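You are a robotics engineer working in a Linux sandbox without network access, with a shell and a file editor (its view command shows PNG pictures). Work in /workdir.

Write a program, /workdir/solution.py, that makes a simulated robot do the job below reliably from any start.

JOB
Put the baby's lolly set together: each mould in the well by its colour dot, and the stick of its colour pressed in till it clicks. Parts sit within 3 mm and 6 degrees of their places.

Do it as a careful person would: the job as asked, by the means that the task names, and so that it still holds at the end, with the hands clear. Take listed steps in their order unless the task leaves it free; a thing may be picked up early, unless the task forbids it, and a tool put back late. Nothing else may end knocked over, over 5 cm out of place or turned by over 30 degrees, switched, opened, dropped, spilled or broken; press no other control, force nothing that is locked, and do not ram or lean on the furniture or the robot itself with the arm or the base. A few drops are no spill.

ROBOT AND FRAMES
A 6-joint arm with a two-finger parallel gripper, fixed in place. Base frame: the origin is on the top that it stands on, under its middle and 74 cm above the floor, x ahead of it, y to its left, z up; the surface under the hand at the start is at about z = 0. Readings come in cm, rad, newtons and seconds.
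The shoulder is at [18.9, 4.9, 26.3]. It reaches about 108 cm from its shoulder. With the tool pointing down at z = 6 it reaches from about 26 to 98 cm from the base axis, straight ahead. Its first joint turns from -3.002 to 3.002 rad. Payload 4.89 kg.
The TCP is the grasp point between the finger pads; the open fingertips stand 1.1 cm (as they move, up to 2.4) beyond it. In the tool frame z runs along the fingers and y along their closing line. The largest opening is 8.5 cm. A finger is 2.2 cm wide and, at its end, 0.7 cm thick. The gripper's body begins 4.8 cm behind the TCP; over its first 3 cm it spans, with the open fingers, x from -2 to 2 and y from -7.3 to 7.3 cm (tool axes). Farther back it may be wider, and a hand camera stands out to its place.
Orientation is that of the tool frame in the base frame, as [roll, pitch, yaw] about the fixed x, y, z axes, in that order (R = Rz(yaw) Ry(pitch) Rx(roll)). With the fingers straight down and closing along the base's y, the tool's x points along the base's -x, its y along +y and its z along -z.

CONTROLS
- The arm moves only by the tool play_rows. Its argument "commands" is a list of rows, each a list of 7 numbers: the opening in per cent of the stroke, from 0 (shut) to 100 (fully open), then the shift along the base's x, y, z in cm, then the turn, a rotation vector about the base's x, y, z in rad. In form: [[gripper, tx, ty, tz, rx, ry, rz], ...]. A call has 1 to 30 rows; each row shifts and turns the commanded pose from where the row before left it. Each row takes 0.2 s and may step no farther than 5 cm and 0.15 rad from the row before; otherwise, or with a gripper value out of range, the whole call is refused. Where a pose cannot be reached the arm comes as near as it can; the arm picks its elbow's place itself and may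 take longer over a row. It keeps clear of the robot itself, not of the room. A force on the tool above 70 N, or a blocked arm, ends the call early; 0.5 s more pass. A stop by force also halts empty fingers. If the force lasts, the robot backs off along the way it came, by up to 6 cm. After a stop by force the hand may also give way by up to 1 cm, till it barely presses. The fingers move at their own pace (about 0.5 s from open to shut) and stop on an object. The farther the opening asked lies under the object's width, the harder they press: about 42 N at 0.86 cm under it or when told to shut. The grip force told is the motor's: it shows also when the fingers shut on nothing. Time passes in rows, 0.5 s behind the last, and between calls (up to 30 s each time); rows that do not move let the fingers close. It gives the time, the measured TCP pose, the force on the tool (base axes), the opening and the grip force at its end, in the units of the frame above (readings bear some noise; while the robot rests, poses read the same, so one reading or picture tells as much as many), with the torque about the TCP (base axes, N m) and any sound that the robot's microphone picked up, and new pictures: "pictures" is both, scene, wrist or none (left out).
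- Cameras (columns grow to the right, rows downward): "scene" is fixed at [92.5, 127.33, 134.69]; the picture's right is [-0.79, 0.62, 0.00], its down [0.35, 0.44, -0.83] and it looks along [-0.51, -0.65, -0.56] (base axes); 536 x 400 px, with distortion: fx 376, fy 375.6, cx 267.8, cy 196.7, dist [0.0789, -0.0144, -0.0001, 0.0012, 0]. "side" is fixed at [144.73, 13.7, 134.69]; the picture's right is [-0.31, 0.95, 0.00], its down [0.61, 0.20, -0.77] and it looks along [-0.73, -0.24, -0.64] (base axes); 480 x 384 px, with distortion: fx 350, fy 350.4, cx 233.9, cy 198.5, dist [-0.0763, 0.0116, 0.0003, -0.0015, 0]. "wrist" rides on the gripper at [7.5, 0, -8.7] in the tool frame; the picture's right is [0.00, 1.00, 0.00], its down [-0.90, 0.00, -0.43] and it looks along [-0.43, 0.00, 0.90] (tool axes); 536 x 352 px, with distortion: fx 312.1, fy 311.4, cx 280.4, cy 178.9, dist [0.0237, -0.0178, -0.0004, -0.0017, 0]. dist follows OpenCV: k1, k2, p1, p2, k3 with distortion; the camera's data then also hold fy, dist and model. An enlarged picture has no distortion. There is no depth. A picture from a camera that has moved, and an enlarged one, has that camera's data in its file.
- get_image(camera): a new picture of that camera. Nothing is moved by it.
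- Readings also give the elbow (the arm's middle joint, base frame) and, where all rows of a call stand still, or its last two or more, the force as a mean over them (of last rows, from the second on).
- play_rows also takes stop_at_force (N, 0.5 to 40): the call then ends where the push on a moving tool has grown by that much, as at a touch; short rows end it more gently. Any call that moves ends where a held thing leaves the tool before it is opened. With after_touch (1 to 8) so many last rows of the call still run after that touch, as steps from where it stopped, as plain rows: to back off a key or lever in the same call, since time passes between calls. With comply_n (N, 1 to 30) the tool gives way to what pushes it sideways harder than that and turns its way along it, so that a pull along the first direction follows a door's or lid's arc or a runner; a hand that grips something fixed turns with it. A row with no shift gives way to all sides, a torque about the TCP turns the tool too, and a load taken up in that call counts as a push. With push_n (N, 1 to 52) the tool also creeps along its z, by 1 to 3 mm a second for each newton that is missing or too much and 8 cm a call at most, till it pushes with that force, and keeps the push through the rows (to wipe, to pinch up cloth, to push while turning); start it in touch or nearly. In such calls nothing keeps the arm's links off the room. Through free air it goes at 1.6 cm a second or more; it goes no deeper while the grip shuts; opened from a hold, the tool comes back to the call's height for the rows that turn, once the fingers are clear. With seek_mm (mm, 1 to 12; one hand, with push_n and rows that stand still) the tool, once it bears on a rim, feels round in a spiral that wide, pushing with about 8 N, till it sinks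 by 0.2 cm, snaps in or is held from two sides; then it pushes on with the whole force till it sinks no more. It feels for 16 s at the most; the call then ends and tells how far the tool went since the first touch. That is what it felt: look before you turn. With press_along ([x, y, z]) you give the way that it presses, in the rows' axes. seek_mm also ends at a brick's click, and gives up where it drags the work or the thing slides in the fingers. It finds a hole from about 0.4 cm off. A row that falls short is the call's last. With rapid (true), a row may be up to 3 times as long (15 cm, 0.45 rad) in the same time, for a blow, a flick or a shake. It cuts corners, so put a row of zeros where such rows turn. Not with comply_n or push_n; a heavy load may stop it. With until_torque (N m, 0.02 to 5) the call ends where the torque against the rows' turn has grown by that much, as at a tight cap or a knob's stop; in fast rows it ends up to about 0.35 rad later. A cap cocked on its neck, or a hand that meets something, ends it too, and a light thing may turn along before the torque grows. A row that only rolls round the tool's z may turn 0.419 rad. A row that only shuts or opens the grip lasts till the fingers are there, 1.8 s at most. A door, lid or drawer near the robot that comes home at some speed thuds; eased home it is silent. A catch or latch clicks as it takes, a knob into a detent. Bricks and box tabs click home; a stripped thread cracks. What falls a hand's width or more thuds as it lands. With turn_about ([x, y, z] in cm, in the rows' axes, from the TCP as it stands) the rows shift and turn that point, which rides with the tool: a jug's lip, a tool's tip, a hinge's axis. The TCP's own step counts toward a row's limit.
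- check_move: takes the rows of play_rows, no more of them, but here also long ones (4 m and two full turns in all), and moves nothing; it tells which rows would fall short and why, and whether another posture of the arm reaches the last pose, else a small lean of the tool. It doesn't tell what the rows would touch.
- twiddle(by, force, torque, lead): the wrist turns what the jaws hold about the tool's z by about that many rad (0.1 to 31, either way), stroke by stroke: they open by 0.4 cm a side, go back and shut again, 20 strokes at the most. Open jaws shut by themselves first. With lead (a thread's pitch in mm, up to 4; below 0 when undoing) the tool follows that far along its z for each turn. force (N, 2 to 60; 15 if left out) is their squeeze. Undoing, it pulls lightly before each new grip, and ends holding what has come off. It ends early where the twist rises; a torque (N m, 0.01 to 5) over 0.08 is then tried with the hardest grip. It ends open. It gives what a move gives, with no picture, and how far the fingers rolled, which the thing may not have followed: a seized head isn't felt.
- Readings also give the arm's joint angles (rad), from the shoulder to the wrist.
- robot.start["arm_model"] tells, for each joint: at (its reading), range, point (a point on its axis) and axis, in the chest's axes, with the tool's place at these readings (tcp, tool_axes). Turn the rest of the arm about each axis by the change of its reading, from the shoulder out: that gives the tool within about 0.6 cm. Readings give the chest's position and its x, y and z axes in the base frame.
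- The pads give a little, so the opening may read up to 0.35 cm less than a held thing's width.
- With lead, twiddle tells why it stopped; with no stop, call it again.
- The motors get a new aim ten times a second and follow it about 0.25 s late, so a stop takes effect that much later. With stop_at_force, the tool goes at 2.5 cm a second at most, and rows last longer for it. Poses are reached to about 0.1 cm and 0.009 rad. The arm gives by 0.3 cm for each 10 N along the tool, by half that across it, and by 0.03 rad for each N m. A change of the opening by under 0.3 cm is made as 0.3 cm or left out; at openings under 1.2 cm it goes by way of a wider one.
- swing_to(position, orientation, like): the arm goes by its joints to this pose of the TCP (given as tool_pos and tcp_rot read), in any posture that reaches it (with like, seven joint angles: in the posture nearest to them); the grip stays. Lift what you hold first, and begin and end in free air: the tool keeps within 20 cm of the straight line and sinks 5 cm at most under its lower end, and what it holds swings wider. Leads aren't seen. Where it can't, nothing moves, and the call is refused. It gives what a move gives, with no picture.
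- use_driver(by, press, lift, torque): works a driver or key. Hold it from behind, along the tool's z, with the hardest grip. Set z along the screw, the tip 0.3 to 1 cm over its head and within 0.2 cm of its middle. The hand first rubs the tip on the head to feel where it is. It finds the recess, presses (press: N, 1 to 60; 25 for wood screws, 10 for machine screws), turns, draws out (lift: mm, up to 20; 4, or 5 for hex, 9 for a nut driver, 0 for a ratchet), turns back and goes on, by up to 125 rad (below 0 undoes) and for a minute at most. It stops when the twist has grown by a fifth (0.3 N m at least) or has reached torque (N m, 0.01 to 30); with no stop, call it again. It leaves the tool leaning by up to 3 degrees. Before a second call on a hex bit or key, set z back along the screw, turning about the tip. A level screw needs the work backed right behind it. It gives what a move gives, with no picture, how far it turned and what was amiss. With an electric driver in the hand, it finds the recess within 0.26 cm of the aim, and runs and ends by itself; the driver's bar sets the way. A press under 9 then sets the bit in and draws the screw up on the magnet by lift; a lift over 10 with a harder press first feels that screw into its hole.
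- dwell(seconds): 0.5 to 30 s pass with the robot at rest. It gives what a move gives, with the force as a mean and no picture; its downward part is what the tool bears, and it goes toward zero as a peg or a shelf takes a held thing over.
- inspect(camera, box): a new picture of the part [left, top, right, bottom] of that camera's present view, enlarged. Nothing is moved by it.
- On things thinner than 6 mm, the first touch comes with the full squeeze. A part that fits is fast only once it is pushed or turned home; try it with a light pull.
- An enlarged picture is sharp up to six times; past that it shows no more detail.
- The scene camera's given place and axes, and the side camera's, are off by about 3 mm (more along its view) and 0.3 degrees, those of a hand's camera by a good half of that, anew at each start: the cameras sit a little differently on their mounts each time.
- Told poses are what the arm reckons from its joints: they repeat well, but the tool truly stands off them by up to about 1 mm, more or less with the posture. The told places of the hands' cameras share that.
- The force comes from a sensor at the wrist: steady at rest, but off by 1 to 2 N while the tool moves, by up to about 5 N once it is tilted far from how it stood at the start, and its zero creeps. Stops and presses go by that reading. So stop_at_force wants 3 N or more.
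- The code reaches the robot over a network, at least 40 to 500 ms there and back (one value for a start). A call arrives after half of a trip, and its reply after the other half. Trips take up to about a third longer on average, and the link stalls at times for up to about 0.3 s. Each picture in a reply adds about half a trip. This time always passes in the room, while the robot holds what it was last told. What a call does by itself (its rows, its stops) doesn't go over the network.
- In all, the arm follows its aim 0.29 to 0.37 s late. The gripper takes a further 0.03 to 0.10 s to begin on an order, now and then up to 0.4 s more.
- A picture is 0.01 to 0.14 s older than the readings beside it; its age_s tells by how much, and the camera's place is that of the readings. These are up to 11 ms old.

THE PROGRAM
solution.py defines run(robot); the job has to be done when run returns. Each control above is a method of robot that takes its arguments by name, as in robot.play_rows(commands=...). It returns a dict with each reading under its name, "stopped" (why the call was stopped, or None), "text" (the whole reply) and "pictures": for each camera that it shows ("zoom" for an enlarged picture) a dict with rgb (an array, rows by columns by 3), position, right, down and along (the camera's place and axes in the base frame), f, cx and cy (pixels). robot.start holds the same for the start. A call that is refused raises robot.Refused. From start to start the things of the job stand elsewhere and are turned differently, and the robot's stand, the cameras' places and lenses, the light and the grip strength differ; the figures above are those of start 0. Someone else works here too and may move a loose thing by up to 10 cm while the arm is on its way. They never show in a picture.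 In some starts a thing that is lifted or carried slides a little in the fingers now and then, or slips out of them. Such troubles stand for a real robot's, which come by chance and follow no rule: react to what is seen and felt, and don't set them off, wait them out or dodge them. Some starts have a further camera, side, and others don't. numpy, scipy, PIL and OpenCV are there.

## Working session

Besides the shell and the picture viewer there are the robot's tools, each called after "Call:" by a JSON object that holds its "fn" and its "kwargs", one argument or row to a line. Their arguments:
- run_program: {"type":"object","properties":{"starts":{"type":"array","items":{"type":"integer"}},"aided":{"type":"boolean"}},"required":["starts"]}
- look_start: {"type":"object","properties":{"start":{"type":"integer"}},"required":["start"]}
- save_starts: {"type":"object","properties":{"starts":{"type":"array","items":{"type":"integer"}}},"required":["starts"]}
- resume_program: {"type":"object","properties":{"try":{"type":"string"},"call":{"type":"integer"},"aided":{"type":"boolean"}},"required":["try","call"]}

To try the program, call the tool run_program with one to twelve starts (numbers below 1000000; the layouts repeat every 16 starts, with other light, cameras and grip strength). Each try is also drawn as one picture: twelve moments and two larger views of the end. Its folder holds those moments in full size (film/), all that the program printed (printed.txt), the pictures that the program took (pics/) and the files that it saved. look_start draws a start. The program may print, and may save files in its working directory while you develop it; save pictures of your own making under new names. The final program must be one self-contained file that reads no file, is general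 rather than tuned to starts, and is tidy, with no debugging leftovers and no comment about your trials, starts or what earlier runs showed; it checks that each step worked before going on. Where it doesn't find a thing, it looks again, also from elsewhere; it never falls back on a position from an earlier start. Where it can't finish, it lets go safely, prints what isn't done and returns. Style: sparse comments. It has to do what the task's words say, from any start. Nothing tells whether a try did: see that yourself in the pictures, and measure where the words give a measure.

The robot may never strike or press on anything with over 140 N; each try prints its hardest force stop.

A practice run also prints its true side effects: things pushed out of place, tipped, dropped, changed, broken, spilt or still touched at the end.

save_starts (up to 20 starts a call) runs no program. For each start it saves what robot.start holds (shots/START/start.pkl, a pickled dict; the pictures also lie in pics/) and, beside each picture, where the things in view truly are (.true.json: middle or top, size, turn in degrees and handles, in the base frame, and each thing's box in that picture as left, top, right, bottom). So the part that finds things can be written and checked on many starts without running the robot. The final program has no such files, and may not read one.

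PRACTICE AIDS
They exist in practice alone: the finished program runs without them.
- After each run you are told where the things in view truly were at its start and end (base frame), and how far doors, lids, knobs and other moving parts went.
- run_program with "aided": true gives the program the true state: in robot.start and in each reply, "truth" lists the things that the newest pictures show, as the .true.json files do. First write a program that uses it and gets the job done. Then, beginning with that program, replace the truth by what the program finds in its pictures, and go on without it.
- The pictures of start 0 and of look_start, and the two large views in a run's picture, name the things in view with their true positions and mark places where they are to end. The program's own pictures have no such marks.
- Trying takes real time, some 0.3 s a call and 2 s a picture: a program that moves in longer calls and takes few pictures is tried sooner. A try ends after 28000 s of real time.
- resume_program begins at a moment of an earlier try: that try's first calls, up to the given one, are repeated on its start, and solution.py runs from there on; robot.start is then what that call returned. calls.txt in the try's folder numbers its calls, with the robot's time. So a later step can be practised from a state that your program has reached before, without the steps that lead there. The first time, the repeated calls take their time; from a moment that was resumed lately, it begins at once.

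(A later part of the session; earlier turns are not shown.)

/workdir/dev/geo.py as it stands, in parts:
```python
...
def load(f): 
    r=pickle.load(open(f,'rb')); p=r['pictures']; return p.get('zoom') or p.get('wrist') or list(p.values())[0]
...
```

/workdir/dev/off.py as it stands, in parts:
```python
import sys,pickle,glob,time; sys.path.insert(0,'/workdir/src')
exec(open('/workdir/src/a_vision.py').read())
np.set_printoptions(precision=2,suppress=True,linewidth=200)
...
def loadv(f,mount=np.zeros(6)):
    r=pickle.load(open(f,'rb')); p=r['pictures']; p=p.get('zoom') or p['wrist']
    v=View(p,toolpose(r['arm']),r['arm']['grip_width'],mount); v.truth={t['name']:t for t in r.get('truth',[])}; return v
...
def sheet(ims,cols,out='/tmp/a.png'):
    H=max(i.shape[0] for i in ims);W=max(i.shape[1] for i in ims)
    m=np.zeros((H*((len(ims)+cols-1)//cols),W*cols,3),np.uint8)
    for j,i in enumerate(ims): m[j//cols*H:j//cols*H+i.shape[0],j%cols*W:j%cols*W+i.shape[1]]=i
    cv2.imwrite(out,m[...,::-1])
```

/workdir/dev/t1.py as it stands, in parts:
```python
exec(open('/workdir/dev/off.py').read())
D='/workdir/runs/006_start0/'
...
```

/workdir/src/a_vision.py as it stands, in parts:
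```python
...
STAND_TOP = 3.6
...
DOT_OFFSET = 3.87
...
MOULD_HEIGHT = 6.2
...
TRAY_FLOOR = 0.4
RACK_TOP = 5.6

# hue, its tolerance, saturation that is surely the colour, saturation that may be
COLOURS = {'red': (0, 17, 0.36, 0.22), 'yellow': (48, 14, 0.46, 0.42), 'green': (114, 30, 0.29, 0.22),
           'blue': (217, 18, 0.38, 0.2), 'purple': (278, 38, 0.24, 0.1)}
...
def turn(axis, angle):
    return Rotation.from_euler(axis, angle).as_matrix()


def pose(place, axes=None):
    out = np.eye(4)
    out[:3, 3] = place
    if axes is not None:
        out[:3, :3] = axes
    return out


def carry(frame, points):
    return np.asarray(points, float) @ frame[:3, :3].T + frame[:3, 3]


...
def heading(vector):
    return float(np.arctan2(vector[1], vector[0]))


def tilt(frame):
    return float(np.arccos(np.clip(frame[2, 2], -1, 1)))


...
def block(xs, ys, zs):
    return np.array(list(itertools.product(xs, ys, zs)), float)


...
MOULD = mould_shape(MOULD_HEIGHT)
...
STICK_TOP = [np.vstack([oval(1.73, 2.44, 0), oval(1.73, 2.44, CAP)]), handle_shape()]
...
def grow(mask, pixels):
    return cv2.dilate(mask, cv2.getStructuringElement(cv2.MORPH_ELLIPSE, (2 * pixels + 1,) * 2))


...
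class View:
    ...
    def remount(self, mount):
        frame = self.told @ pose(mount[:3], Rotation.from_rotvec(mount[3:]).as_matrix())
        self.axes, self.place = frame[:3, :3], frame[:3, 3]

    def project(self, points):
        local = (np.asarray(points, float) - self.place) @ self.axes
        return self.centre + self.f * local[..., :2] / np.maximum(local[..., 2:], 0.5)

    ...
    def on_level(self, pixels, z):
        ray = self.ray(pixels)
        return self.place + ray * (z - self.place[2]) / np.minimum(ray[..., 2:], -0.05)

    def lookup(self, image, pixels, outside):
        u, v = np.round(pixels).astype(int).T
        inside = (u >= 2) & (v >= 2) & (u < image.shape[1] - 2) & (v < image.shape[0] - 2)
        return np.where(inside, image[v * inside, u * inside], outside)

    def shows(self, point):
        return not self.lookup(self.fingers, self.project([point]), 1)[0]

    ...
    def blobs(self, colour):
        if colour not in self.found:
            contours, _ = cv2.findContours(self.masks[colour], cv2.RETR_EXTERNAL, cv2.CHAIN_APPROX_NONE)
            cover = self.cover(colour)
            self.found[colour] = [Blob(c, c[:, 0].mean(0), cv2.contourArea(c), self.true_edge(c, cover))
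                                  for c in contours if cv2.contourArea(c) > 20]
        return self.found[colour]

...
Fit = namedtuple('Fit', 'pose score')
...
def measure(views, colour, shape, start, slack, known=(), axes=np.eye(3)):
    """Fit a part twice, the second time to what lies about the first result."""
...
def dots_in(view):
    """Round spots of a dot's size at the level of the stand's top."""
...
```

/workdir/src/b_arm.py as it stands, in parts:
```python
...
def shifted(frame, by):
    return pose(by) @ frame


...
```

View /tmp/a.png

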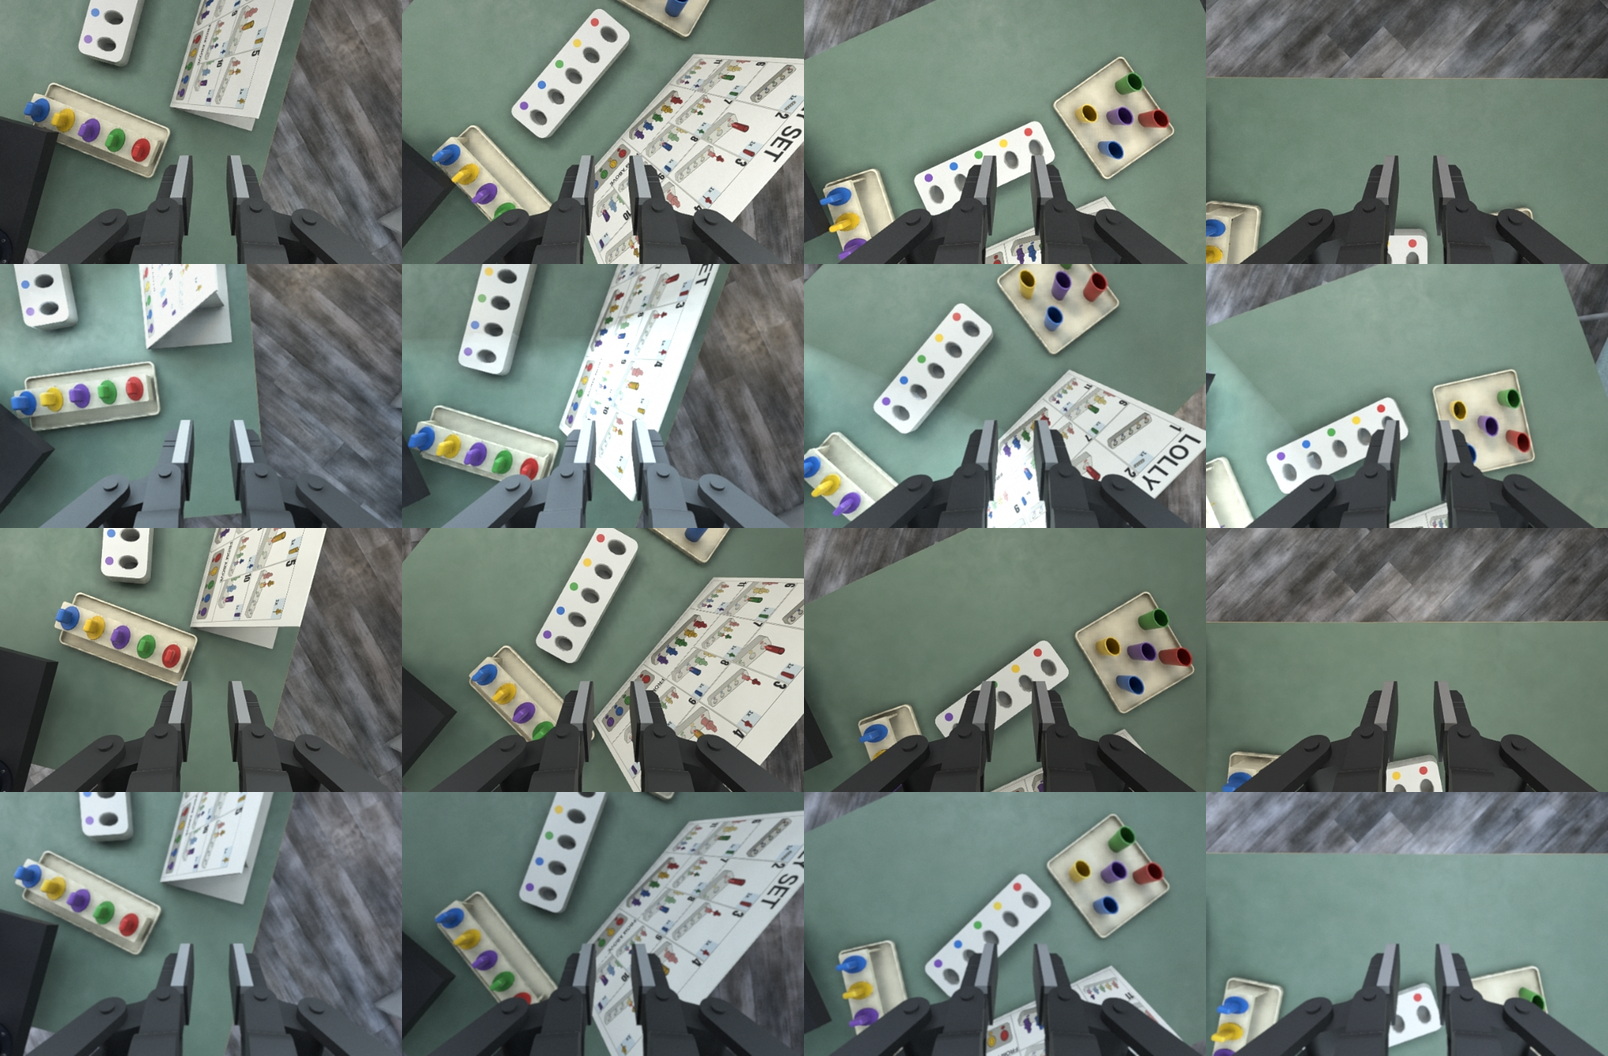

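View /tmp/b.png

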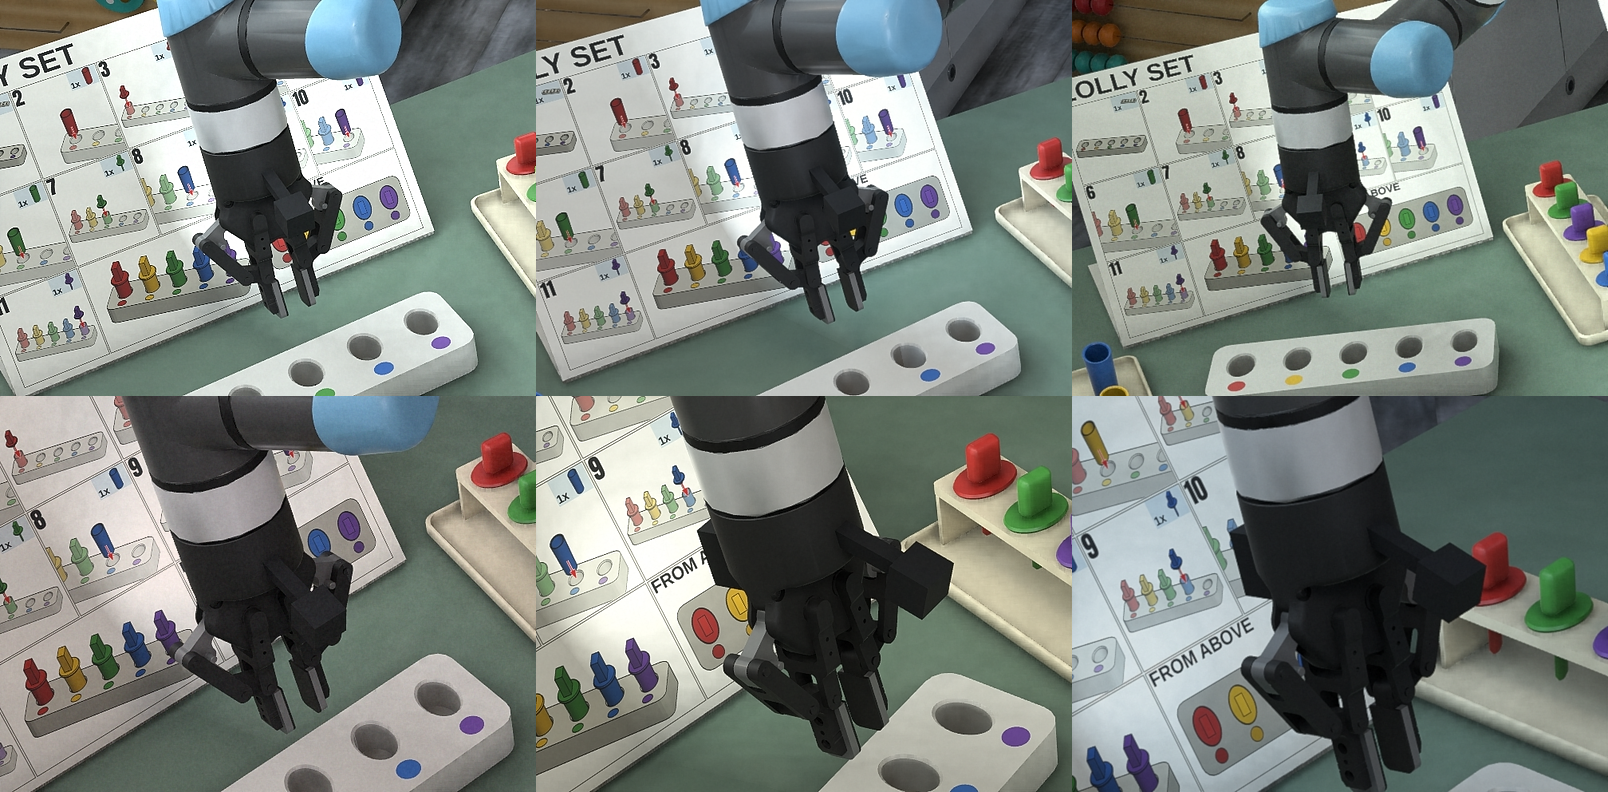

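```bash
cd /workdir; cat > src/c_find.py <<'EOF'


def row_frame(spots, slots):
    """The stand's frame through its dots: origin at the middle one, x along the row."""
    steps = PITCH * np.array([slots[colour] for colour, _ in spots], float)
    points = np.array([point for _, point in spots])
    axes = turn('z', heading((steps - steps.mean()) @ points))
    frame = pose(points.mean(0) - steps.mean() * axes[:, 0], axes)
    return frame, np.linalg.norm(points - carry(frame, np.outer(steps, [1, 0, 0])), axis=1).max()


def well_contrast(views, frame):
    """How much darker it is where a stand in this frame has its wells than between them."""
    points = carry(frame, [[k * PITCH / 2, -DOT_OFFSET, 0] for k in range(-4, 5)])
    steps = []
    for view in views:
        light = view.lookup(np.where(view.fingers, np.nan, view.rgb.min(2)), view.project(points), np.nan)
        steps.extend(np.diff(light) * [1, -1, 1, -1, 1, -1, 1, -1])
    return np.nansum(steps)


def find_stand(views):
    """The stand's frame, with y from the wells to the dots, and each colour's place along the row."""
    spots = [spot for view in views for spot in dots_in(view)]
    for (one, p), (other, q) in itertools.combinations(spots, 2):
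        if one == other or abs(np.linalg.norm(q - p) - PITCH) > 0.4:
            continue
        slots, row = {}, []
        for colour, point in spots:
            k = round((point - p) @ (q - p) / np.sum((q - p) ** 2))
            if abs(k) <= 4 and np.linalg.norm(point - p - k * (q - p)) < 0.5 + 0.3 * abs(k):
                slots[colour] = k
                row.append((colour, point))
        middle = min(slots.values()) + 2
        if sorted(k - middle for k in slots.values()) == [-2, -1, 0, 1, 2]:
            ways = [{colour: sign * (k - middle) for colour, k in slots.items()} for sign in (1, -1)]
            slots = max(ways, key=lambda way: well_contrast(views, row_frame(row, way)[0]))
            frame, error = row_frame(row, slots)
            if error < 0.8:
                return frame, slots
    return None


def stand_dots(view, stand, slots, within):
    return [(colour, point) for colour, point in dots_in(view)
            if np.linalg.norm(point - carry(stand, [slots[colour] * PITCH, 0, 0])) < within]


def calibrate(views, stand, slots):
    """The camera's true seat on the hand, from the dots as several views show them; also what error is left."""
    seen = [(view, np.array([slots[colour] for colour, _ in spots]), view.project([point for _, point in spots]))
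            for view in views for spots in [stand_dots(view, stand, slots, 1.0)] if spots]

    def errors(x):
        along = PITCH * np.array([np.cos(x[8]), np.sin(x[8])])
        gaps = []
        for view, steps, pixels in seen:
            view.remount(x[:6])
            gaps.append((view.on_level(pixels, STAND_TOP)[:, :2] - x[6:8] - np.outer(steps, along)).ravel())
        return np.r_[x[:3] / 0.2, x[3:6] / 0.003, np.concatenate(gaps) / 0.05]

    result = least_squares(errors, np.r_[np.zeros(6), stand[:2, 3], heading(stand[:, 0])], loss='soft_l1')
    return result.x[:6], 0.05 * np.abs(errors(result.x)[6:]).mean()


def find_leaflet(views):
    """The pose in which the leaflet's two faces lie on paper-white in all views."""
    grid = np.stack(np.meshgrid(np.arange(-20, 130.0), np.arange(-110, 110.0), indexing='ij'), -1)
    heights = np.linspace(1.5, LEAFLET_HEIGHT - 1, 7)
    votes = np.zeros((len(heights), *grid.shape[:2]))
    for view in views:
        light = cv2.morphologyEx(view.rgb.min(2), cv2.MORPH_CLOSE, np.ones((13, 13), np.uint8))
        pale = light > 1.35 * np.percentile(light[view.fingers == 0], 35)
        vote = np.where(view.fingers, 0, np.where(pale, 1, -3))
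        for layer, z in zip(votes, heights):
            points = np.c_[grid.reshape(-1, 2), np.full(layer.size, z)]
            layer += view.lookup(vote, view.project(points), 0).reshape(layer.shape)
    best = Fit(None, 0)
    for yaw in np.radians(np.arange(0, 180, 3)):
        total = 0
        for layer, z in zip(votes, heights):
            half = LEAFLET_DEPTH / 2 * (1 - z / LEAFLET_HEIGHT)
            outline = block(np.linspace(-0.48, 0.48, 21) * LEAFLET_LENGTH, (-half, half), (0,)) @ turn('z', yaw).T
            kernel = np.zeros((51, 51))
            np.add.at(kernel, tuple(np.round(outline[:, :2]).astype(int).T + 25), 1)
            total = total + cv2.filter2D(layer, -1, kernel, borderType=cv2.BORDER_CONSTANT)
        if total.max() > best.score:
            best = Fit(pose(np.r_[grid.reshape(-1, 2)[total.argmax()], 0], turn('z', yaw)), total.max())
    return best


Rest = namedtuple('Rest', 'shape pose bulk')
Find = namedtuple('Find', 'shape pose score')

# How a part may rest, and where the middle of what shows of it then is, in its own frame.
RESTS = {'mould': [Rest(MOULD, pose([0, 0, MOULD_HEIGHT + TRAY_FLOOR / 2]), [0, 0, -3])],
         'stick': [Rest(STICK_TOP, pose([0, 0, RACK_TOP]), [0, 0, 1])]}
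ON_LEVEL = [3, 3, 0.3, 0.01, 0.01, 2]


def find_parts(views, colour, rests, known=()):
    """Places where the views agree on a part of this colour, the likeliest first."""
    finds = []
    for rest in rests:
        level = carry(rest.pose, rest.bulk)[2]
        tried = []
        for view, blob in ((view, blob) for view in views for blob in view.blobs(colour)):
            spot = view.on_level(blob.middle, level)
            size = blob.area * (((spot - view.place) @ view.axes[:, 2]) / view.f) ** 2
            if not 4 < size < 50 or any(np.linalg.norm(spot - other) < 1.2 for other in tried):
                continue
            showing = [v for v in views if v.shows(spot)]
            hits = [v.lookup(grow(v.masks[colour], round(v.f / np.linalg.norm(spot - v.place))), v.project([spot]), 0)[0]
                    for v in showing]
            if not showing or np.mean(hits) < 0.6:
                continue
            tried.append(spot)
            fits = []
            for yaw in np.radians(range(0, 180 if tilt(rest.pose) < 0.1 else 360, 60)):
                start = pose([0, 0, 0], turn('z', yaw)) @ rest.pose
                start = shifted(start, spot - carry(start, rest.bulk))
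                fits.append(measure(showing, colour, rest.shape, start, ON_LEVEL, known))
            best = max(fits, key=lambda result: result.score)
            finds.append(Find(rest.shape, best.pose, best.score))
    return sorted(finds, key=lambda find: -find.score)
EOF
python3 - <<'EOF'
s=open('/workdir/src/a_vision.py').read()
s=s.replace("RACK_TOP = 5.6\n","RACK_TOP = 5.6\nLEAFLET_LENGTH, LEAFLET_DEPTH, LEAFLET_HEIGHT = 42.0, 19.3, 26.5\n")
open('/workdir/src/a_vision.py','w').write(s)
s=open('/workdir/dev/off.py').read()
s=s.replace("exec(open('/workdir/src/a_vision.py').read())","for _f in sorted(glob.glob('/workdir/src/[a-y]_*.py')): exec(compile(open(_f).read(),_f,'exec'))")
open('/workdir/dev/off.py','w').write(s)
EOF
cat > dev/t2.py <<'EOF'
exec(open('/workdir/dev/off.py').read())
for s in (0,1,4,9,10,11,15,19):
    D=f'/workdir/runs/009_start{s}/'; T=pickle.load(open(D+'truth.pkl','rb'))
    vs=[loadv(f) for f in sorted(glob.glob(D+'sv*.pkl'))]; cs=[loadv(f) for f in sorted(glob.glob(D+'cal*.pkl'))]
    t0=time.time(); st,slots=find_stand(vs); t=T['lolly stand']
    print(s,'stand',st[:3,3],np.degrees(heading(st[:,0])).round(1),slots,t['centre'],t['yaw'],[len(dots_in(v)) for v in vs+cs],round(time.time()-t0,1))
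    for P in (5.70,5.72,5.74,5.76,5.8):
        PITCH=P; m,e=calibrate(vs+cs,st,slots); print('   ',P,m[:3],m[3:]*1000,round(e,4))
    PITCH=5.73; m,e=calibrate(vs+cs,st,slots)
    for v in vs+cs: v.remount(m)
    st,err=row_frame(stand_dots(cs[-1],st,slots,1),slots); print('   centre',carry(st,[0,-3,0]),np.degrees(heading(st[:,0])).round(2),err)
    t0=time.time(); L=find_leaflet(vs); t=T['leaflet']; print('   leaflet',L.pose[:2,3],np.degrees(heading(L.pose[:,0])).round(),L.score,t['centre'],t['yaw'],round(time.time()-t0,1))
    for c in COLOURS:
        for k in RESTS:
            t0=time.time(); F=find_parts(vs,c,RESTS[k]); t=T[f'{c} lolly {k}']
            print('   ',c,k,[((f.pose[:2,3]-t['centre'][:2]).round(1).tolist(),round((np.degrees(heading(f.pose[:,0]))-t['yaw']+90)%180-90),round(f.score,2)) for f in F[:4]],len(F),round(time.time()-t0,1))
EOF
python3 dev/t2.py
```

```text
0 stand [ 46.55 -20.29   3.6 ] -0.0 {'red': 2, 'yellow': 1, 'blue': -1, 'purple': -2, 'green': 0} [46.7, -23.5, 1.8] 180.0 [4, 5, 2, 1, 0, 0, 5, 4, 5, 4, 5] 0.1
    5.7 [ 0.12 -0.05  0.14] [ 0.85 -1.49 -0.45] 0.0516
    5.72 [ 0.1  -0.05  0.06] [ 0.76 -0.53 -0.88] 0.0441
    5.74 [ 0.07 -0.04 -0.02] [ 0.67  0.42 -1.34] 0.0369
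    5.76 [ 0.05 -0.03 -0.11] [ 0.56  1.39 -1.82] 0.0297
    5.8 [ 0.   -0.02 -0.28] [ 0.37  3.39 -2.81] 0.0165
   centre [ 46.71 -23.36   3.6 ] -0.14 0.008820245721572487
   leaflet [ 47. -50.] 0.0 292.9999999999999 [46.9, -50.1, 13.3] 179.0 0.8
    red mould [([-0.1, 0.1], 8, 0.94), ([-67.7, -8.3], -88, 0.71)] 2 0.1
    red stick [([0.0, 0.1], 1, 0.99), ([65.7, 9.4], -17, 0.64)] 2 0.1
    yellow mould [([-0.1, 0.3], 9, 0.87), ([-53.2, 0.7], 70, 0.44), ([-53.2, 0.7], 71, 0.44), ([-53.2, 0.7], 73, 0.44)] 5 0.4
    yellow stick [([-0.0, 0.2], -2, 0.95), ([52.8, -0.3], -16, 0.76)] 2 0.2
    green mould [([-0.0, 0.1], 2, 0.92), ([-65.3, -11.9], 84, 0.59)] 2 0.1
    green stick [([0.1, 0.0], 2, 0.99), ([63.7, 12.3], -6, 0.71)] 2 0.1
    blue mould [([-0.1, 0.1], 7, 0.93), ([-54.2, 15.1], 67, 0.45), ([-54.2, 15.1], 67, 0.45), ([-54.3, 15.1], 69, 0.45)] 5 0.5
    blue stick [([-0.0, 0.2], -1, 0.96), ([53.4, -14.3], -40, 0.69), ([53.6, -14.8], 6, 0.61)] 3 0.3
    purple mould [([-0.1, 0.1], 7, 0.91), ([-60.3, -0.9], 88, 0.59), ([-60.3, -0.9], 87, 0.57), ([-60.2, -1.0], 79, 0.54)] 4 0.2
    purple stick [([-0.0, 0.2], 1, 0.97), ([59.0, 1.9], -14, 0.77)] 2 0.1
1 stand [39.34 11.13  3.6 ] 50.3 {'yellow': 1, 'green': 0, 'blue': -1, 'purple': -2, 'red': 2} [41.8, 9.1, 1.8] -130.0 [4, 2, 0, 5, 5, 0, 5, 4, 5, 4, 5] 0.1
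    5.7 [ 0.04 -0.08  0.24] [-0.02 -1.65 -0.99] 0.0456
    5.72 [ 0.02 -0.08  0.15] [-0.19 -0.63 -1.19] 0.0378
    5.74 [-0.01 -0.07  0.07] [-0.35  0.41 -1.38] 0.03
    5.76 [-0.04 -0.07 -0.01] [-0.48  1.5  -1.57] 0.0224
    5.8 [-0.1  -0.05 -0.17] [-0.59  3.94 -1.87] 0.0126
   centre [41.74  9.23  3.6 ] 50.34 0.026067689080723003
   leaflet [ 63. -13.] 42.0 338.9999999999999 [63.3, -12.3, 13.3] -135.0 0.8
    red mould [([-0.2, 0.0], 4, 0.93), ([-41.6, -51.2], 83, 0.6), ([-41.6, -51.2], 83, 0.6)] 3 0.2
    red stick [([0.0, 0.1], -3, 0.94), ([41.0, 51.5], -56, 0.59)] 2 0.2
    yellow mould [([-0.1, 0.2], -9, 0.78), ([-39.5, -41.1], 74, 0.46), ([-39.5, -41.2], 67, 0.45), ([-39.5, -41.1], 78, 0.45)] 5 0.5
    yellow stick [([-0.0, 0.2], 0, 0.87), ([39.2, 40.5], 45, 0.63)] 2 0.2
    green mould [([-0.2, -0.0], 6, 0.93), ([-40.2, -55.5], -73, 0.53), ([-40.2, -54.6], -87, 0.53), ([-40.2, -54.6], -87, 0.53)] 4 0.2
    green stick [([39.5, 54.8], -37, 0.81), ([-0.0, 0.1], 0, 0.76)] 2 0.1
    blue mould [([-0.1, 0.0], -8, 0.93), ([-49.4, -30.3], -52, 0.43), ([-49.4, -30.3], -52, 0.42), ([-49.4, -30.3], -54, 0.42)] 4 0.3
    blue stick [([-0.0, 0.1], 2, 0.87), ([48.7, 29.9], 31, 0.84)] 2 0.2
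    purple mould [([-0.2, -0.0], 2, 0.87), ([-42.7, -44.5], 89, 0.52), ([-42.7, -44.5], 89, 0.51), ([-42.7, -44.5], 89, 0.41)] 5 0.5
    purple stick [([-0.0, 0.2], -2, 0.96), ([42.2, 44.6], -70, 0.66)] 2 0.2
4 stand [ 48.81 -17.64   3.6 ] -20.9 {'red': 2, 'yellow': 1, 'green': 0, 'blue': -1, 'purple': -2} [47.5, -20.7, 1.8] 159.0 [5, 5, 1, 1, 0, 0, 5, 4, 5, 4, 5] 0.1
    5.7 [-0.08  0.06  0.65] [ 0.07 -3.08  1.41] 0.0447
    5.72 [-0.1   0.07  0.57] [ 0.05 -2.29  1.2 ] 0.0377
    5.74 [-0.12  0.08  0.48] [ 0.03 -1.5   0.96] 0.0308
    5.76 [-0.14  0.09  0.4 ] [ 0.03 -0.72  0.69] 0.0244
    5.8 [-0.17  0.11  0.25] [0.16 0.79 0.04] 0.0135
   centre [ 47.6  -20.52   3.6 ] -20.87 0.011624809839150353
   leaflet [ 46. -50.] 0.0 305.9999999999999 [46.7, -50.0, 13.3] 180.0 0.8
    red mould [([0.0, 0.1], 4, 0.95), ([-64.0, -7.0], -79, 0.72)] 2 0.1
    red stick [([0.2, 0.0], 1, 0.99), ([62.3, 8.2], -26, 0.68)] 2 0.1
    yellow mould [([0.0, 0.2], 4, 0.85), ([-52.8, 0.3], -73, 0.49), ([-52.8, 0.3], -73, 0.49), ([-52.8, 0.3], -73, 0.49)] 4 0.3
    yellow stick [([0.0, 0.1], -1, 0.97), ([52.1, 0.4], -13, 0.77)] 2 0.2
    green mould [([0.1, 0.1], 0, 0.93), ([-63.9, -10.7], -81, 0.62)] 2 0.1
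    green stick [([0.1, 0.0], 1, 0.98), ([0.1, 0.0], 1, 0.98), ([62.2, 11.1], -14, 0.7)] 3 0.1
    blue mould [([-0.1, 0.2], 4, 0.94), ([-52.4, 14.6], 82, 0.48), ([-52.4, 14.6], 81, 0.48), ([-52.4, 14.6], 81, 0.48)] 5 0.5
    blue stick [([0.1, 0.1], 0, 0.97), ([51.7, -13.6], -50, 0.72), ([51.9, -14.3], -2, 0.59)] 3 0.3
    purple mould [([0.0, 0.2], 4, 0.93), ([-58.2, -0.6], -80, 0.61), ([-58.2, -0.6], -80, 0.61)] 3 0.2
    purple stick [([0.0, 0.1], 1, 0.98), ([57.1, 1.5], -21, 0.74)] 2 0.1
9 stand [42.37  8.92  3.6 ] 45.3 {'yellow': 1, 'green': 0, 'blue': -1, 'purple': -2, 'red': 2} [44.6, 6.4, 1.8] -135.0 [4, 2, 0, 5, 2, 0, 5, 4, 5, 4, 5] 0.1
    5.7 [-0.08  0.08  0.48] [-2.48 -3.34  2.18] 0.0443
    5.72 [-0.11  0.09  0.4 ] [-2.74 -2.33  1.96] 0.0371
    5.74 [-0.13  0.09  0.31] [-2.99 -1.3   1.74] 0.0299
    5.76 [-0.16  0.09  0.23] [-3.21 -0.23  1.51] 0.0229
    5.8 [-0.23  0.11  0.06] [-3.39  2.18  0.98] 0.0119
   centre [44.45  6.53  3.6 ] 45.02 0.019514746713385444
   leaflet [ 64. -12.] 42.0 310.9999999999997 [63.7, -12.2, 13.3] -135.0 0.8
    red mould [([-0.2, 0.1], 3, 0.93), ([-39.1, -50.8], 71, 0.58), ([-39.1, -50.8], 69, 0.58)] 3 0.2
    red stick [([-0.1, 0.1], -2, 0.97), ([38.4, 51.2], -41, 0.61)] 2 0.2
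    yellow mould [([-0.2, -0.2], -11, 0.75), ([-0.2, -0.2], -15, 0.74), ([-35.2, -36.9], 77, 0.44), ([-35.1, -37.0], -74, 0.44)] 7 0.7
    yellow stick [([-0.1, 0.1], 2, 0.93), ([34.8, 36.3], 58, 0.66), ([34.8, 36.3], 62, 0.63), ([34.8, 37.5], 81, 0.44)] 4 0.4
    green mould [([-0.2, 0.0], 11, 0.91), ([-36.2, -52.8], 73, 0.56), ([-36.2, -52.8], 73, 0.56), ([-36.2, -52.8], 73, 0.56)] 4 0.2
    green stick [([-0.1, 0.2], 2, 0.94), ([35.6, 53.2], -24, 0.83)] 2 0.1
    blue mould [([-0.2, 0.1], -6, 0.89), ([-45.5, -26.3], 49, 0.51), ([-44.8, -26.3], 55, 0.46), ([-44.9, -26.3], 55, 0.46)] 6 0.6
    blue stick [([-0.1, 0.1], 1, 0.95), ([-0.1, 0.1], 1, 0.95), ([44.5, 26.2], 44, 0.77)] 3 0.3
    purple mould [([-0.3, 0.1], 5, 0.84), ([-39.2, -41.8], -88, 0.45), ([-39.2, -41.8], -88, 0.45), ([-39.0, -41.8], 79, 0.45)] 5 0.5
    purple stick [([-0.2, 0.2], 0, 0.95), ([38.2, 42.1], -62, 0.61)] 2 0.2
10 stand [ 49.26 -21.96   3.6 ] 11.1 {'red': 2, 'yellow': 1, 'green': 0, 'blue': -1, 'purple': -2} [49.8, -25.3, 1.8] -169.0 [2, 5, 2, 2, 0, 0, 5, 4, 5, 4, 5] 0.1
    5.7 [0.16 0.06 0.3 ] [-2.27 -3.69  2.08] 0.0427
    5.72 [0.14 0.06 0.23] [-2.35 -2.79  1.73] 0.0351
    5.74 [0.12 0.07 0.15] [-2.36 -1.89  1.35] 0.0273
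    5.76 [0.1  0.08 0.08] [-2.22 -0.99  0.91] 0.0194
    5.8 [ 0.06  0.13 -0.04] [-1.5   0.87 -0.24] 0.0085
   centre [ 49.73 -25.09   3.6 ] 10.74 0.01875669961144605
   leaflet [ 51. -54.] 177.0 282.00000000000006 [50.2, -53.5, 13.3] 180.0 0.8
    red mould [([-0.2, 0.1], 7, 0.92), ([-64.5, -9.0], 87, 0.72), ([-18.7, -31.0], 31, 0.3)] 3 0.1
    red stick [([-0.0, 0.1], 0, 0.99), ([62.3, 10.1], -18, 0.59)] 2 0.1
    yellow mould [([-0.1, 0.1], 6, 0.9), ([-51.1, -0.7], -77, 0.59), ([-51.2, -0.7], -76, 0.59)] 3 0.1
    yellow stick [([-0.1, 0.2], 2, 0.98), ([49.9, 1.4], -21, 0.84)] 2 0.1
    green mould [([0.0, 0.1], 3, 0.91), ([-63.0, -12.5], 89, 0.66)] 2 0.1
    green stick [([0.0, -0.0], 1, 0.99), ([60.9, 13.2], -10, 0.66)] 2 0.1
    blue mould [([-0.2, 0.1], 7, 0.94), ([-0.2, 0.2], 5, 0.93), ([-51.7, 13.8], -69, 0.55), ([-51.7, 13.8], -69, 0.55)] 5 0.3
    blue stick [([-0.0, 0.1], -1, 0.9), ([50.2, -12.6], -33, 0.65)] 2 0.2
    purple mould [([-0.1, 0.1], 8, 0.92), ([-57.6, -1.9], -84, 0.7), ([-57.6, -1.9], -84, 0.7)] 3 0.1
    purple stick [([0.0, 0.1], 0, 0.97), ([55.9, 3.1], -19, 0.69)] 2 0.1
11 stand [ 49.59 -16.6    3.6 ] 0.8 {'red': 2, 'yellow': 1, 'green': 0, 'blue': -1, 'purple': -2} [49.8, -19.6, 1.8] -179.0 [5, 4, 1, 1, 0, 0, 5, 4, 5, 4, 5] 0.1
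    5.7 [ 0.18 -0.04  0.27] [ 0.91 -3.85  0.9 ] 0.0461
    5.72 [ 0.16 -0.03  0.19] [ 0.66 -3.05  0.64] 0.0388
    5.74 [ 0.14 -0.03  0.11] [ 0.4  -2.26  0.36] 0.0315
    5.76 [ 0.12 -0.03  0.03] [ 0.15 -1.49  0.07] 0.0241
    5.8 [ 0.09 -0.02 -0.13] [-0.1   0.01 -0.72] 0.0122
   centre [ 49.71 -19.61   3.6 ] 0.68 0.0060740164952698015
   leaflet [ 48. -47.] 177.0 268.9999999999999 [50.2, -46.4, 13.3] 180.0 0.8
    red mould [([-0.0, -0.1], 2, 0.96), ([-65.4, -10.6], 76, 0.61)] 2 0.1
    red stick [([-0.0, 0.0], 0, 0.98), ([63.2, 11.1], -8, 0.63)] 2 0.1
    yellow mould [([-0.1, 0.1], 3, 0.85), ([-53.5, -1.5], -71, 0.5), ([-53.5, -1.5], -73, 0.5), ([-53.5, -1.5], -74, 0.49)] 4 0.3
    yellow stick [([-0.1, 0.1], -1, 0.93), ([52.1, 1.6], 7, 0.81)] 2 0.2
    green mould [([0.1, -0.1], -2, 0.91), ([-64.4, -14.0], -83, 0.66), ([-64.4, -14.0], -83, 0.66)] 3 0.1
    green stick [([-0.1, 0.0], 1, 0.96), ([61.9, 14.0], 5, 0.67), ([61.9, 14.0], 6, 0.67)] 3 0.2
    blue mould [([-0.1, -0.0], 6, 0.95), ([-54.9, 12.8], -69, 0.49), ([-54.9, 12.8], -74, 0.48), ([-54.4, 12.6], 73, 0.45)] 6 0.6
    blue stick [([-0.1, 0.0], -2, 0.96), ([-0.1, 0.1], 0, 0.96), ([53.4, -12.2], -18, 0.77)] 3 0.3
    purple mould [([-0.0, -0.1], 2, 0.95), ([-59.7, -3.2], -70, 0.55), ([-59.7, -3.1], -67, 0.49), ([-59.7, -3.1], -68, 0.48)] 4 0.2
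    purple stick [([-0.0, 0.0], 2, 0.98), ([57.7, 3.5], -14, 0.69)] 2 0.1
15 stand [ 46.48 -19.9    3.6 ] 3.0 {'red': 2, 'yellow': 1, 'blue': -1, 'purple': -2, 'green': 0} [46.5, -23.2, 1.8] -177.0 [4, 5, 2, 1, 0, 0, 5, 4, 5, 4, 5] 0.1
    5.7 [ 0.06 -0.11  0.86] [-2.44 -6.56  4.13] 0.0397
    5.72 [ 0.03 -0.11  0.77] [-2.74 -5.51  3.81] 0.032
    5.74 [ 0.01 -0.1   0.69] [-2.83 -4.63  3.96] 0.0242
    5.76 [-0.01 -0.1   0.62] [-2.85 -3.73  3.98] 0.0169
    5.8 [-0.05 -0.07  0.47] [-2.71 -1.98  3.51] 0.0102
   centre [ 46.51 -22.98   3.6 ] 3.07 0.010837814830017087
   leaflet [ 46. -50.] 0.0 311.9999999999999 [46.7, -50.0, 13.3] 180.0 0.8
    red mould [([-0.1, 0.2], 5, 0.94), ([-67.1, -7.1], -81, 0.78)] 2 0.1
    red stick [([0.1, 0.1], 2, 0.98), ([65.3, 8.4], -10, 0.69)] 2 0.1
    yellow mould [([-0.1, 0.3], 4, 0.88), ([-51.8, -0.5], -90, 0.48), ([-51.7, -0.5], -90, 0.47), ([-51.7, -0.5], -90, 0.46)] 4 0.3
    yellow stick [([0.0, 0.1], -1, 0.97), ([51.0, 1.1], 2, 0.78)] 2 0.2
    green mould [([-0.0, 0.2], -2, 0.91), ([-65.5, -11.0], 89, 0.58)] 2 0.1
    green stick [([0.1, 0.1], 3, 0.98), ([63.8, 11.6], 5, 0.69)] 2 0.1
    blue mould [([-0.2, 0.3], 6, 0.93), ([-50.2, 13.5], -60, 0.47), ([-49.9, 13.4], 67, 0.46), ([-50.0, 13.4], 74, 0.46)] 4 0.4
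    blue stick [([-0.0, 0.1], 0, 0.97), ([49.3, -12.7], -39, 0.76), ([49.3, -13.3], 23, 0.62)] 3 0.3
    purple mould [([-0.1, 0.2], 5, 0.93), ([-58.6, -1.1], -87, 0.6), ([-58.6, -1.1], -87, 0.6), ([-58.7, -1.2], -77, 0.56)] 4 0.2
    purple stick [([0.1, 0.1], 1, 0.98), ([57.5, 2.1], -7, 0.77)] 2 0.1
19 stand [ 48.46 -16.01   3.6 ] 19.6 {'red': 2, 'yellow': 1, 'green': 0, 'blue': -1, 'purple': -2} [49.3, -19.2, 1.8] -161.0 [5, 4, 1, 1, 0, 0, 5, 4, 5, 4, 5] 0.1
    5.7 [0.01 0.21 0.45] [ 0.12 -2.3  -0.01] 0.0427
    5.72 [-0.01  0.22  0.36] [-0.03 -1.48 -0.29] 0.0352
    5.74 [-0.03  0.22  0.28] [-0.16 -0.64 -0.62] 0.0278
    5.76 [-0.05  0.23  0.2 ] [-0.22  0.23 -1.03] 0.0204
    5.8 [-0.09  0.26  0.05] [-0.02  2.06 -1.99] 0.0087
   centre [ 49.32 -19.08   3.6 ] 19.39 0.01199930329708011
   leaflet [ 49. -46.] 0.0 289.9999999999999 [50.2, -46.4, 13.3] 180.0 0.8
    red mould [([0.1, 0.0], 6, 0.96), ([-66.5, -12.6], 84, 0.68)] 2 0.1
    red stick [([0.2, 0.1], 2, 0.98), ([0.2, 0.1], 2, 0.98), ([64.6, 13.0], 2, 0.68)] 3 0.1
    yellow mould [([-0.0, 0.1], -1, 0.8), ([-50.6, -3.3], -85, 0.47), ([-50.5, -3.4], 89, 0.47), ([-50.5, -3.4], 78, 0.46)] 4 0.3
    yellow stick [([0.1, 0.1], 0, 0.91), ([50.0, 3.4], 32, 0.76)] 2 0.2
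    green mould [([0.1, 0.1], 1, 0.9), ([-63.5, -15.9], 79, 0.64), ([-63.5, -15.9], 79, 0.64)] 3 0.1
    green stick [([0.1, 0.1], 1, 0.95), ([61.8, 16.0], 24, 0.68), ([61.8, 16.0], 23, 0.68)] 3 0.1
    blue mould [([-0.0, 0.0], 8, 0.95), ([-51.3, 10.9], 77, 0.49), ([-51.0, 10.7], 51, 0.43), ([-51.2, 10.8], 73, 0.42)] 4 0.4
    blue stick [([0.1, 0.1], -1, 0.97), ([50.5, -10.4], -13, 0.85)] 2 0.2
    purple mould [([0.0, -0.0], 3, 0.94), ([-58.3, -5.1], -71, 0.5), ([-58.3, -5.1], -73, 0.5), ([-58.2, -5.1], -76, 0.49)] 4 0.3
    purple stick [([0.1, 0.1], 1, 0.97), ([0.1, 0.1], -2, 0.94), ([56.7, 5.5], 10, 0.72)] 3 0.2
```

```bash
cd /workdir; cat > dev/t3.py <<'EOF'
exec(open('/workdir/dev/off.py').read())
ims=[]
for s in (0,1,4,9,10,11,15,19):
    D=f'/workdir/runs/009_start{s}/'; T=pickle.load(open(D+'truth.pkl','rb'))
    vs=[loadv(f) for f in sorted(glob.glob(D+'sv*.pkl'))]; cs=[loadv(f) for f in sorted(glob.glob(D+'cal*.pkl'))]
    st,slots=find_stand(vs); t=T['lolly stand']
    es=[]
    for P in (5.78,5.79,5.8,5.81,5.82,5.84):
        PITCH=P; m,e=calibrate(vs+cs,st,slots); es.append(round(e*10,3))
    PITCH=5.8; m,e=calibrate(vs+cs,st,slots)
    for v in vs+cs: v.remount(m)
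    st,err=row_frame(stand_dots(cs[-1],st,slots,1),slots); print(s,es,m[:3],'centre',carry(st,[0,-3,0])[:2]-t['centre'][:2],np.degrees(heading(st[:,0])).round(2),t['yaw'])
    X,Y=np.meshgrid(np.arange(-15.5,15.5,.02),np.arange(2.5,-8.5,-.02))
    for v in (cs[0],cs[4]):
        uv=v.project(carry(st,np.c_[X.ravel(),Y.ravel(),0*X.ravel()])).astype(np.float32)
        im=cv2.remap(v.rgb,uv[:,0].reshape(X.shape),uv[:,1].reshape(X.shape),cv2.INTER_CUBIC)
        if s in (0,10):
            for k in range(-2,3):
                cv2.ellipse(im,(int((k*PITCH+15.5)/.02),int((2.5+DOT_OFFSET)/.02)),(int(1.5/.02),int(2.125/.02)),0,0,360,(255,0,0),1)
            ims.append(im)
sheet(ims,1)
print(T['lolly stand'],T['red lolly mould'])
EOF
python3 dev/t3.py
```

```text
0 [np.float64(0.225), np.float64(0.193), np.float64(0.165), np.float64(0.15), np.float64(0.146), np.float64(0.179)] [ 0.   -0.02 -0.28] centre [0.01 0.15] -0.02 180.0
1 [np.float64(0.16), np.float64(0.137), np.float64(0.126), np.float64(0.132), np.float64(0.152), np.float64(0.209)] [-0.1  -0.05 -0.17] centre [-0.07  0.13] 50.41 -130.0
4 [np.float64(0.184), np.float64(0.155), np.float64(0.135), np.float64(0.129), np.float64(0.139), np.float64(0.19)] [-0.17  0.11  0.25] centre [0.11 0.18] -20.79 159.0
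9 [np.float64(0.167), np.float64(0.138), np.float64(0.119), np.float64(0.116), np.float64(0.119), np.float64(0.158)] [-0.23  0.11  0.06] centre [-0.16  0.13] 45.1 -135.0
10 [np.float64(0.117), np.float64(0.087), np.float64(0.085), np.float64(0.11), np.float64(0.146), np.float64(0.228)] [ 0.06  0.13 -0.04] centre [-0.06  0.2 ] 10.86 -169.0
11 [np.float64(0.17), np.float64(0.142), np.float64(0.122), np.float64(0.119), np.float64(0.132), np.float64(0.164)] [ 0.09 -0.02 -0.13] centre [-0.09 -0.  ] 0.77 -179.0
15 [np.float64(0.106), np.float64(0.088), np.float64(0.102), np.float64(0.135), np.float64(0.172), np.float64(0.249)] [-0.05 -0.07  0.47] centre [0.01 0.22] 3.11 -177.0
19 [np.float64(0.131), np.float64(0.099), np.float64(0.087), np.float64(0.092), np.float64(0.12), np.float64(0.189)] [-0.09  0.26  0.05] centre [0.02 0.12] 19.5 -161.0
{'name': 'lolly stand', 'centre': [49.3, -19.2, 1.8], 'size': [29.5, 9.5, 3.6], 'yaw': -161.0, 'tilt': 0, 'foot_top_z': [0.0, 3.6]} {'name': 'red lolly mould', 'centre': [84.9, -21.5, 3.5], 'size': [2.7, 4.0, 6.2], 'yaw': -168.0, 'tilt': 0, 'foot_top_z': [0.4, 6.6]}
```

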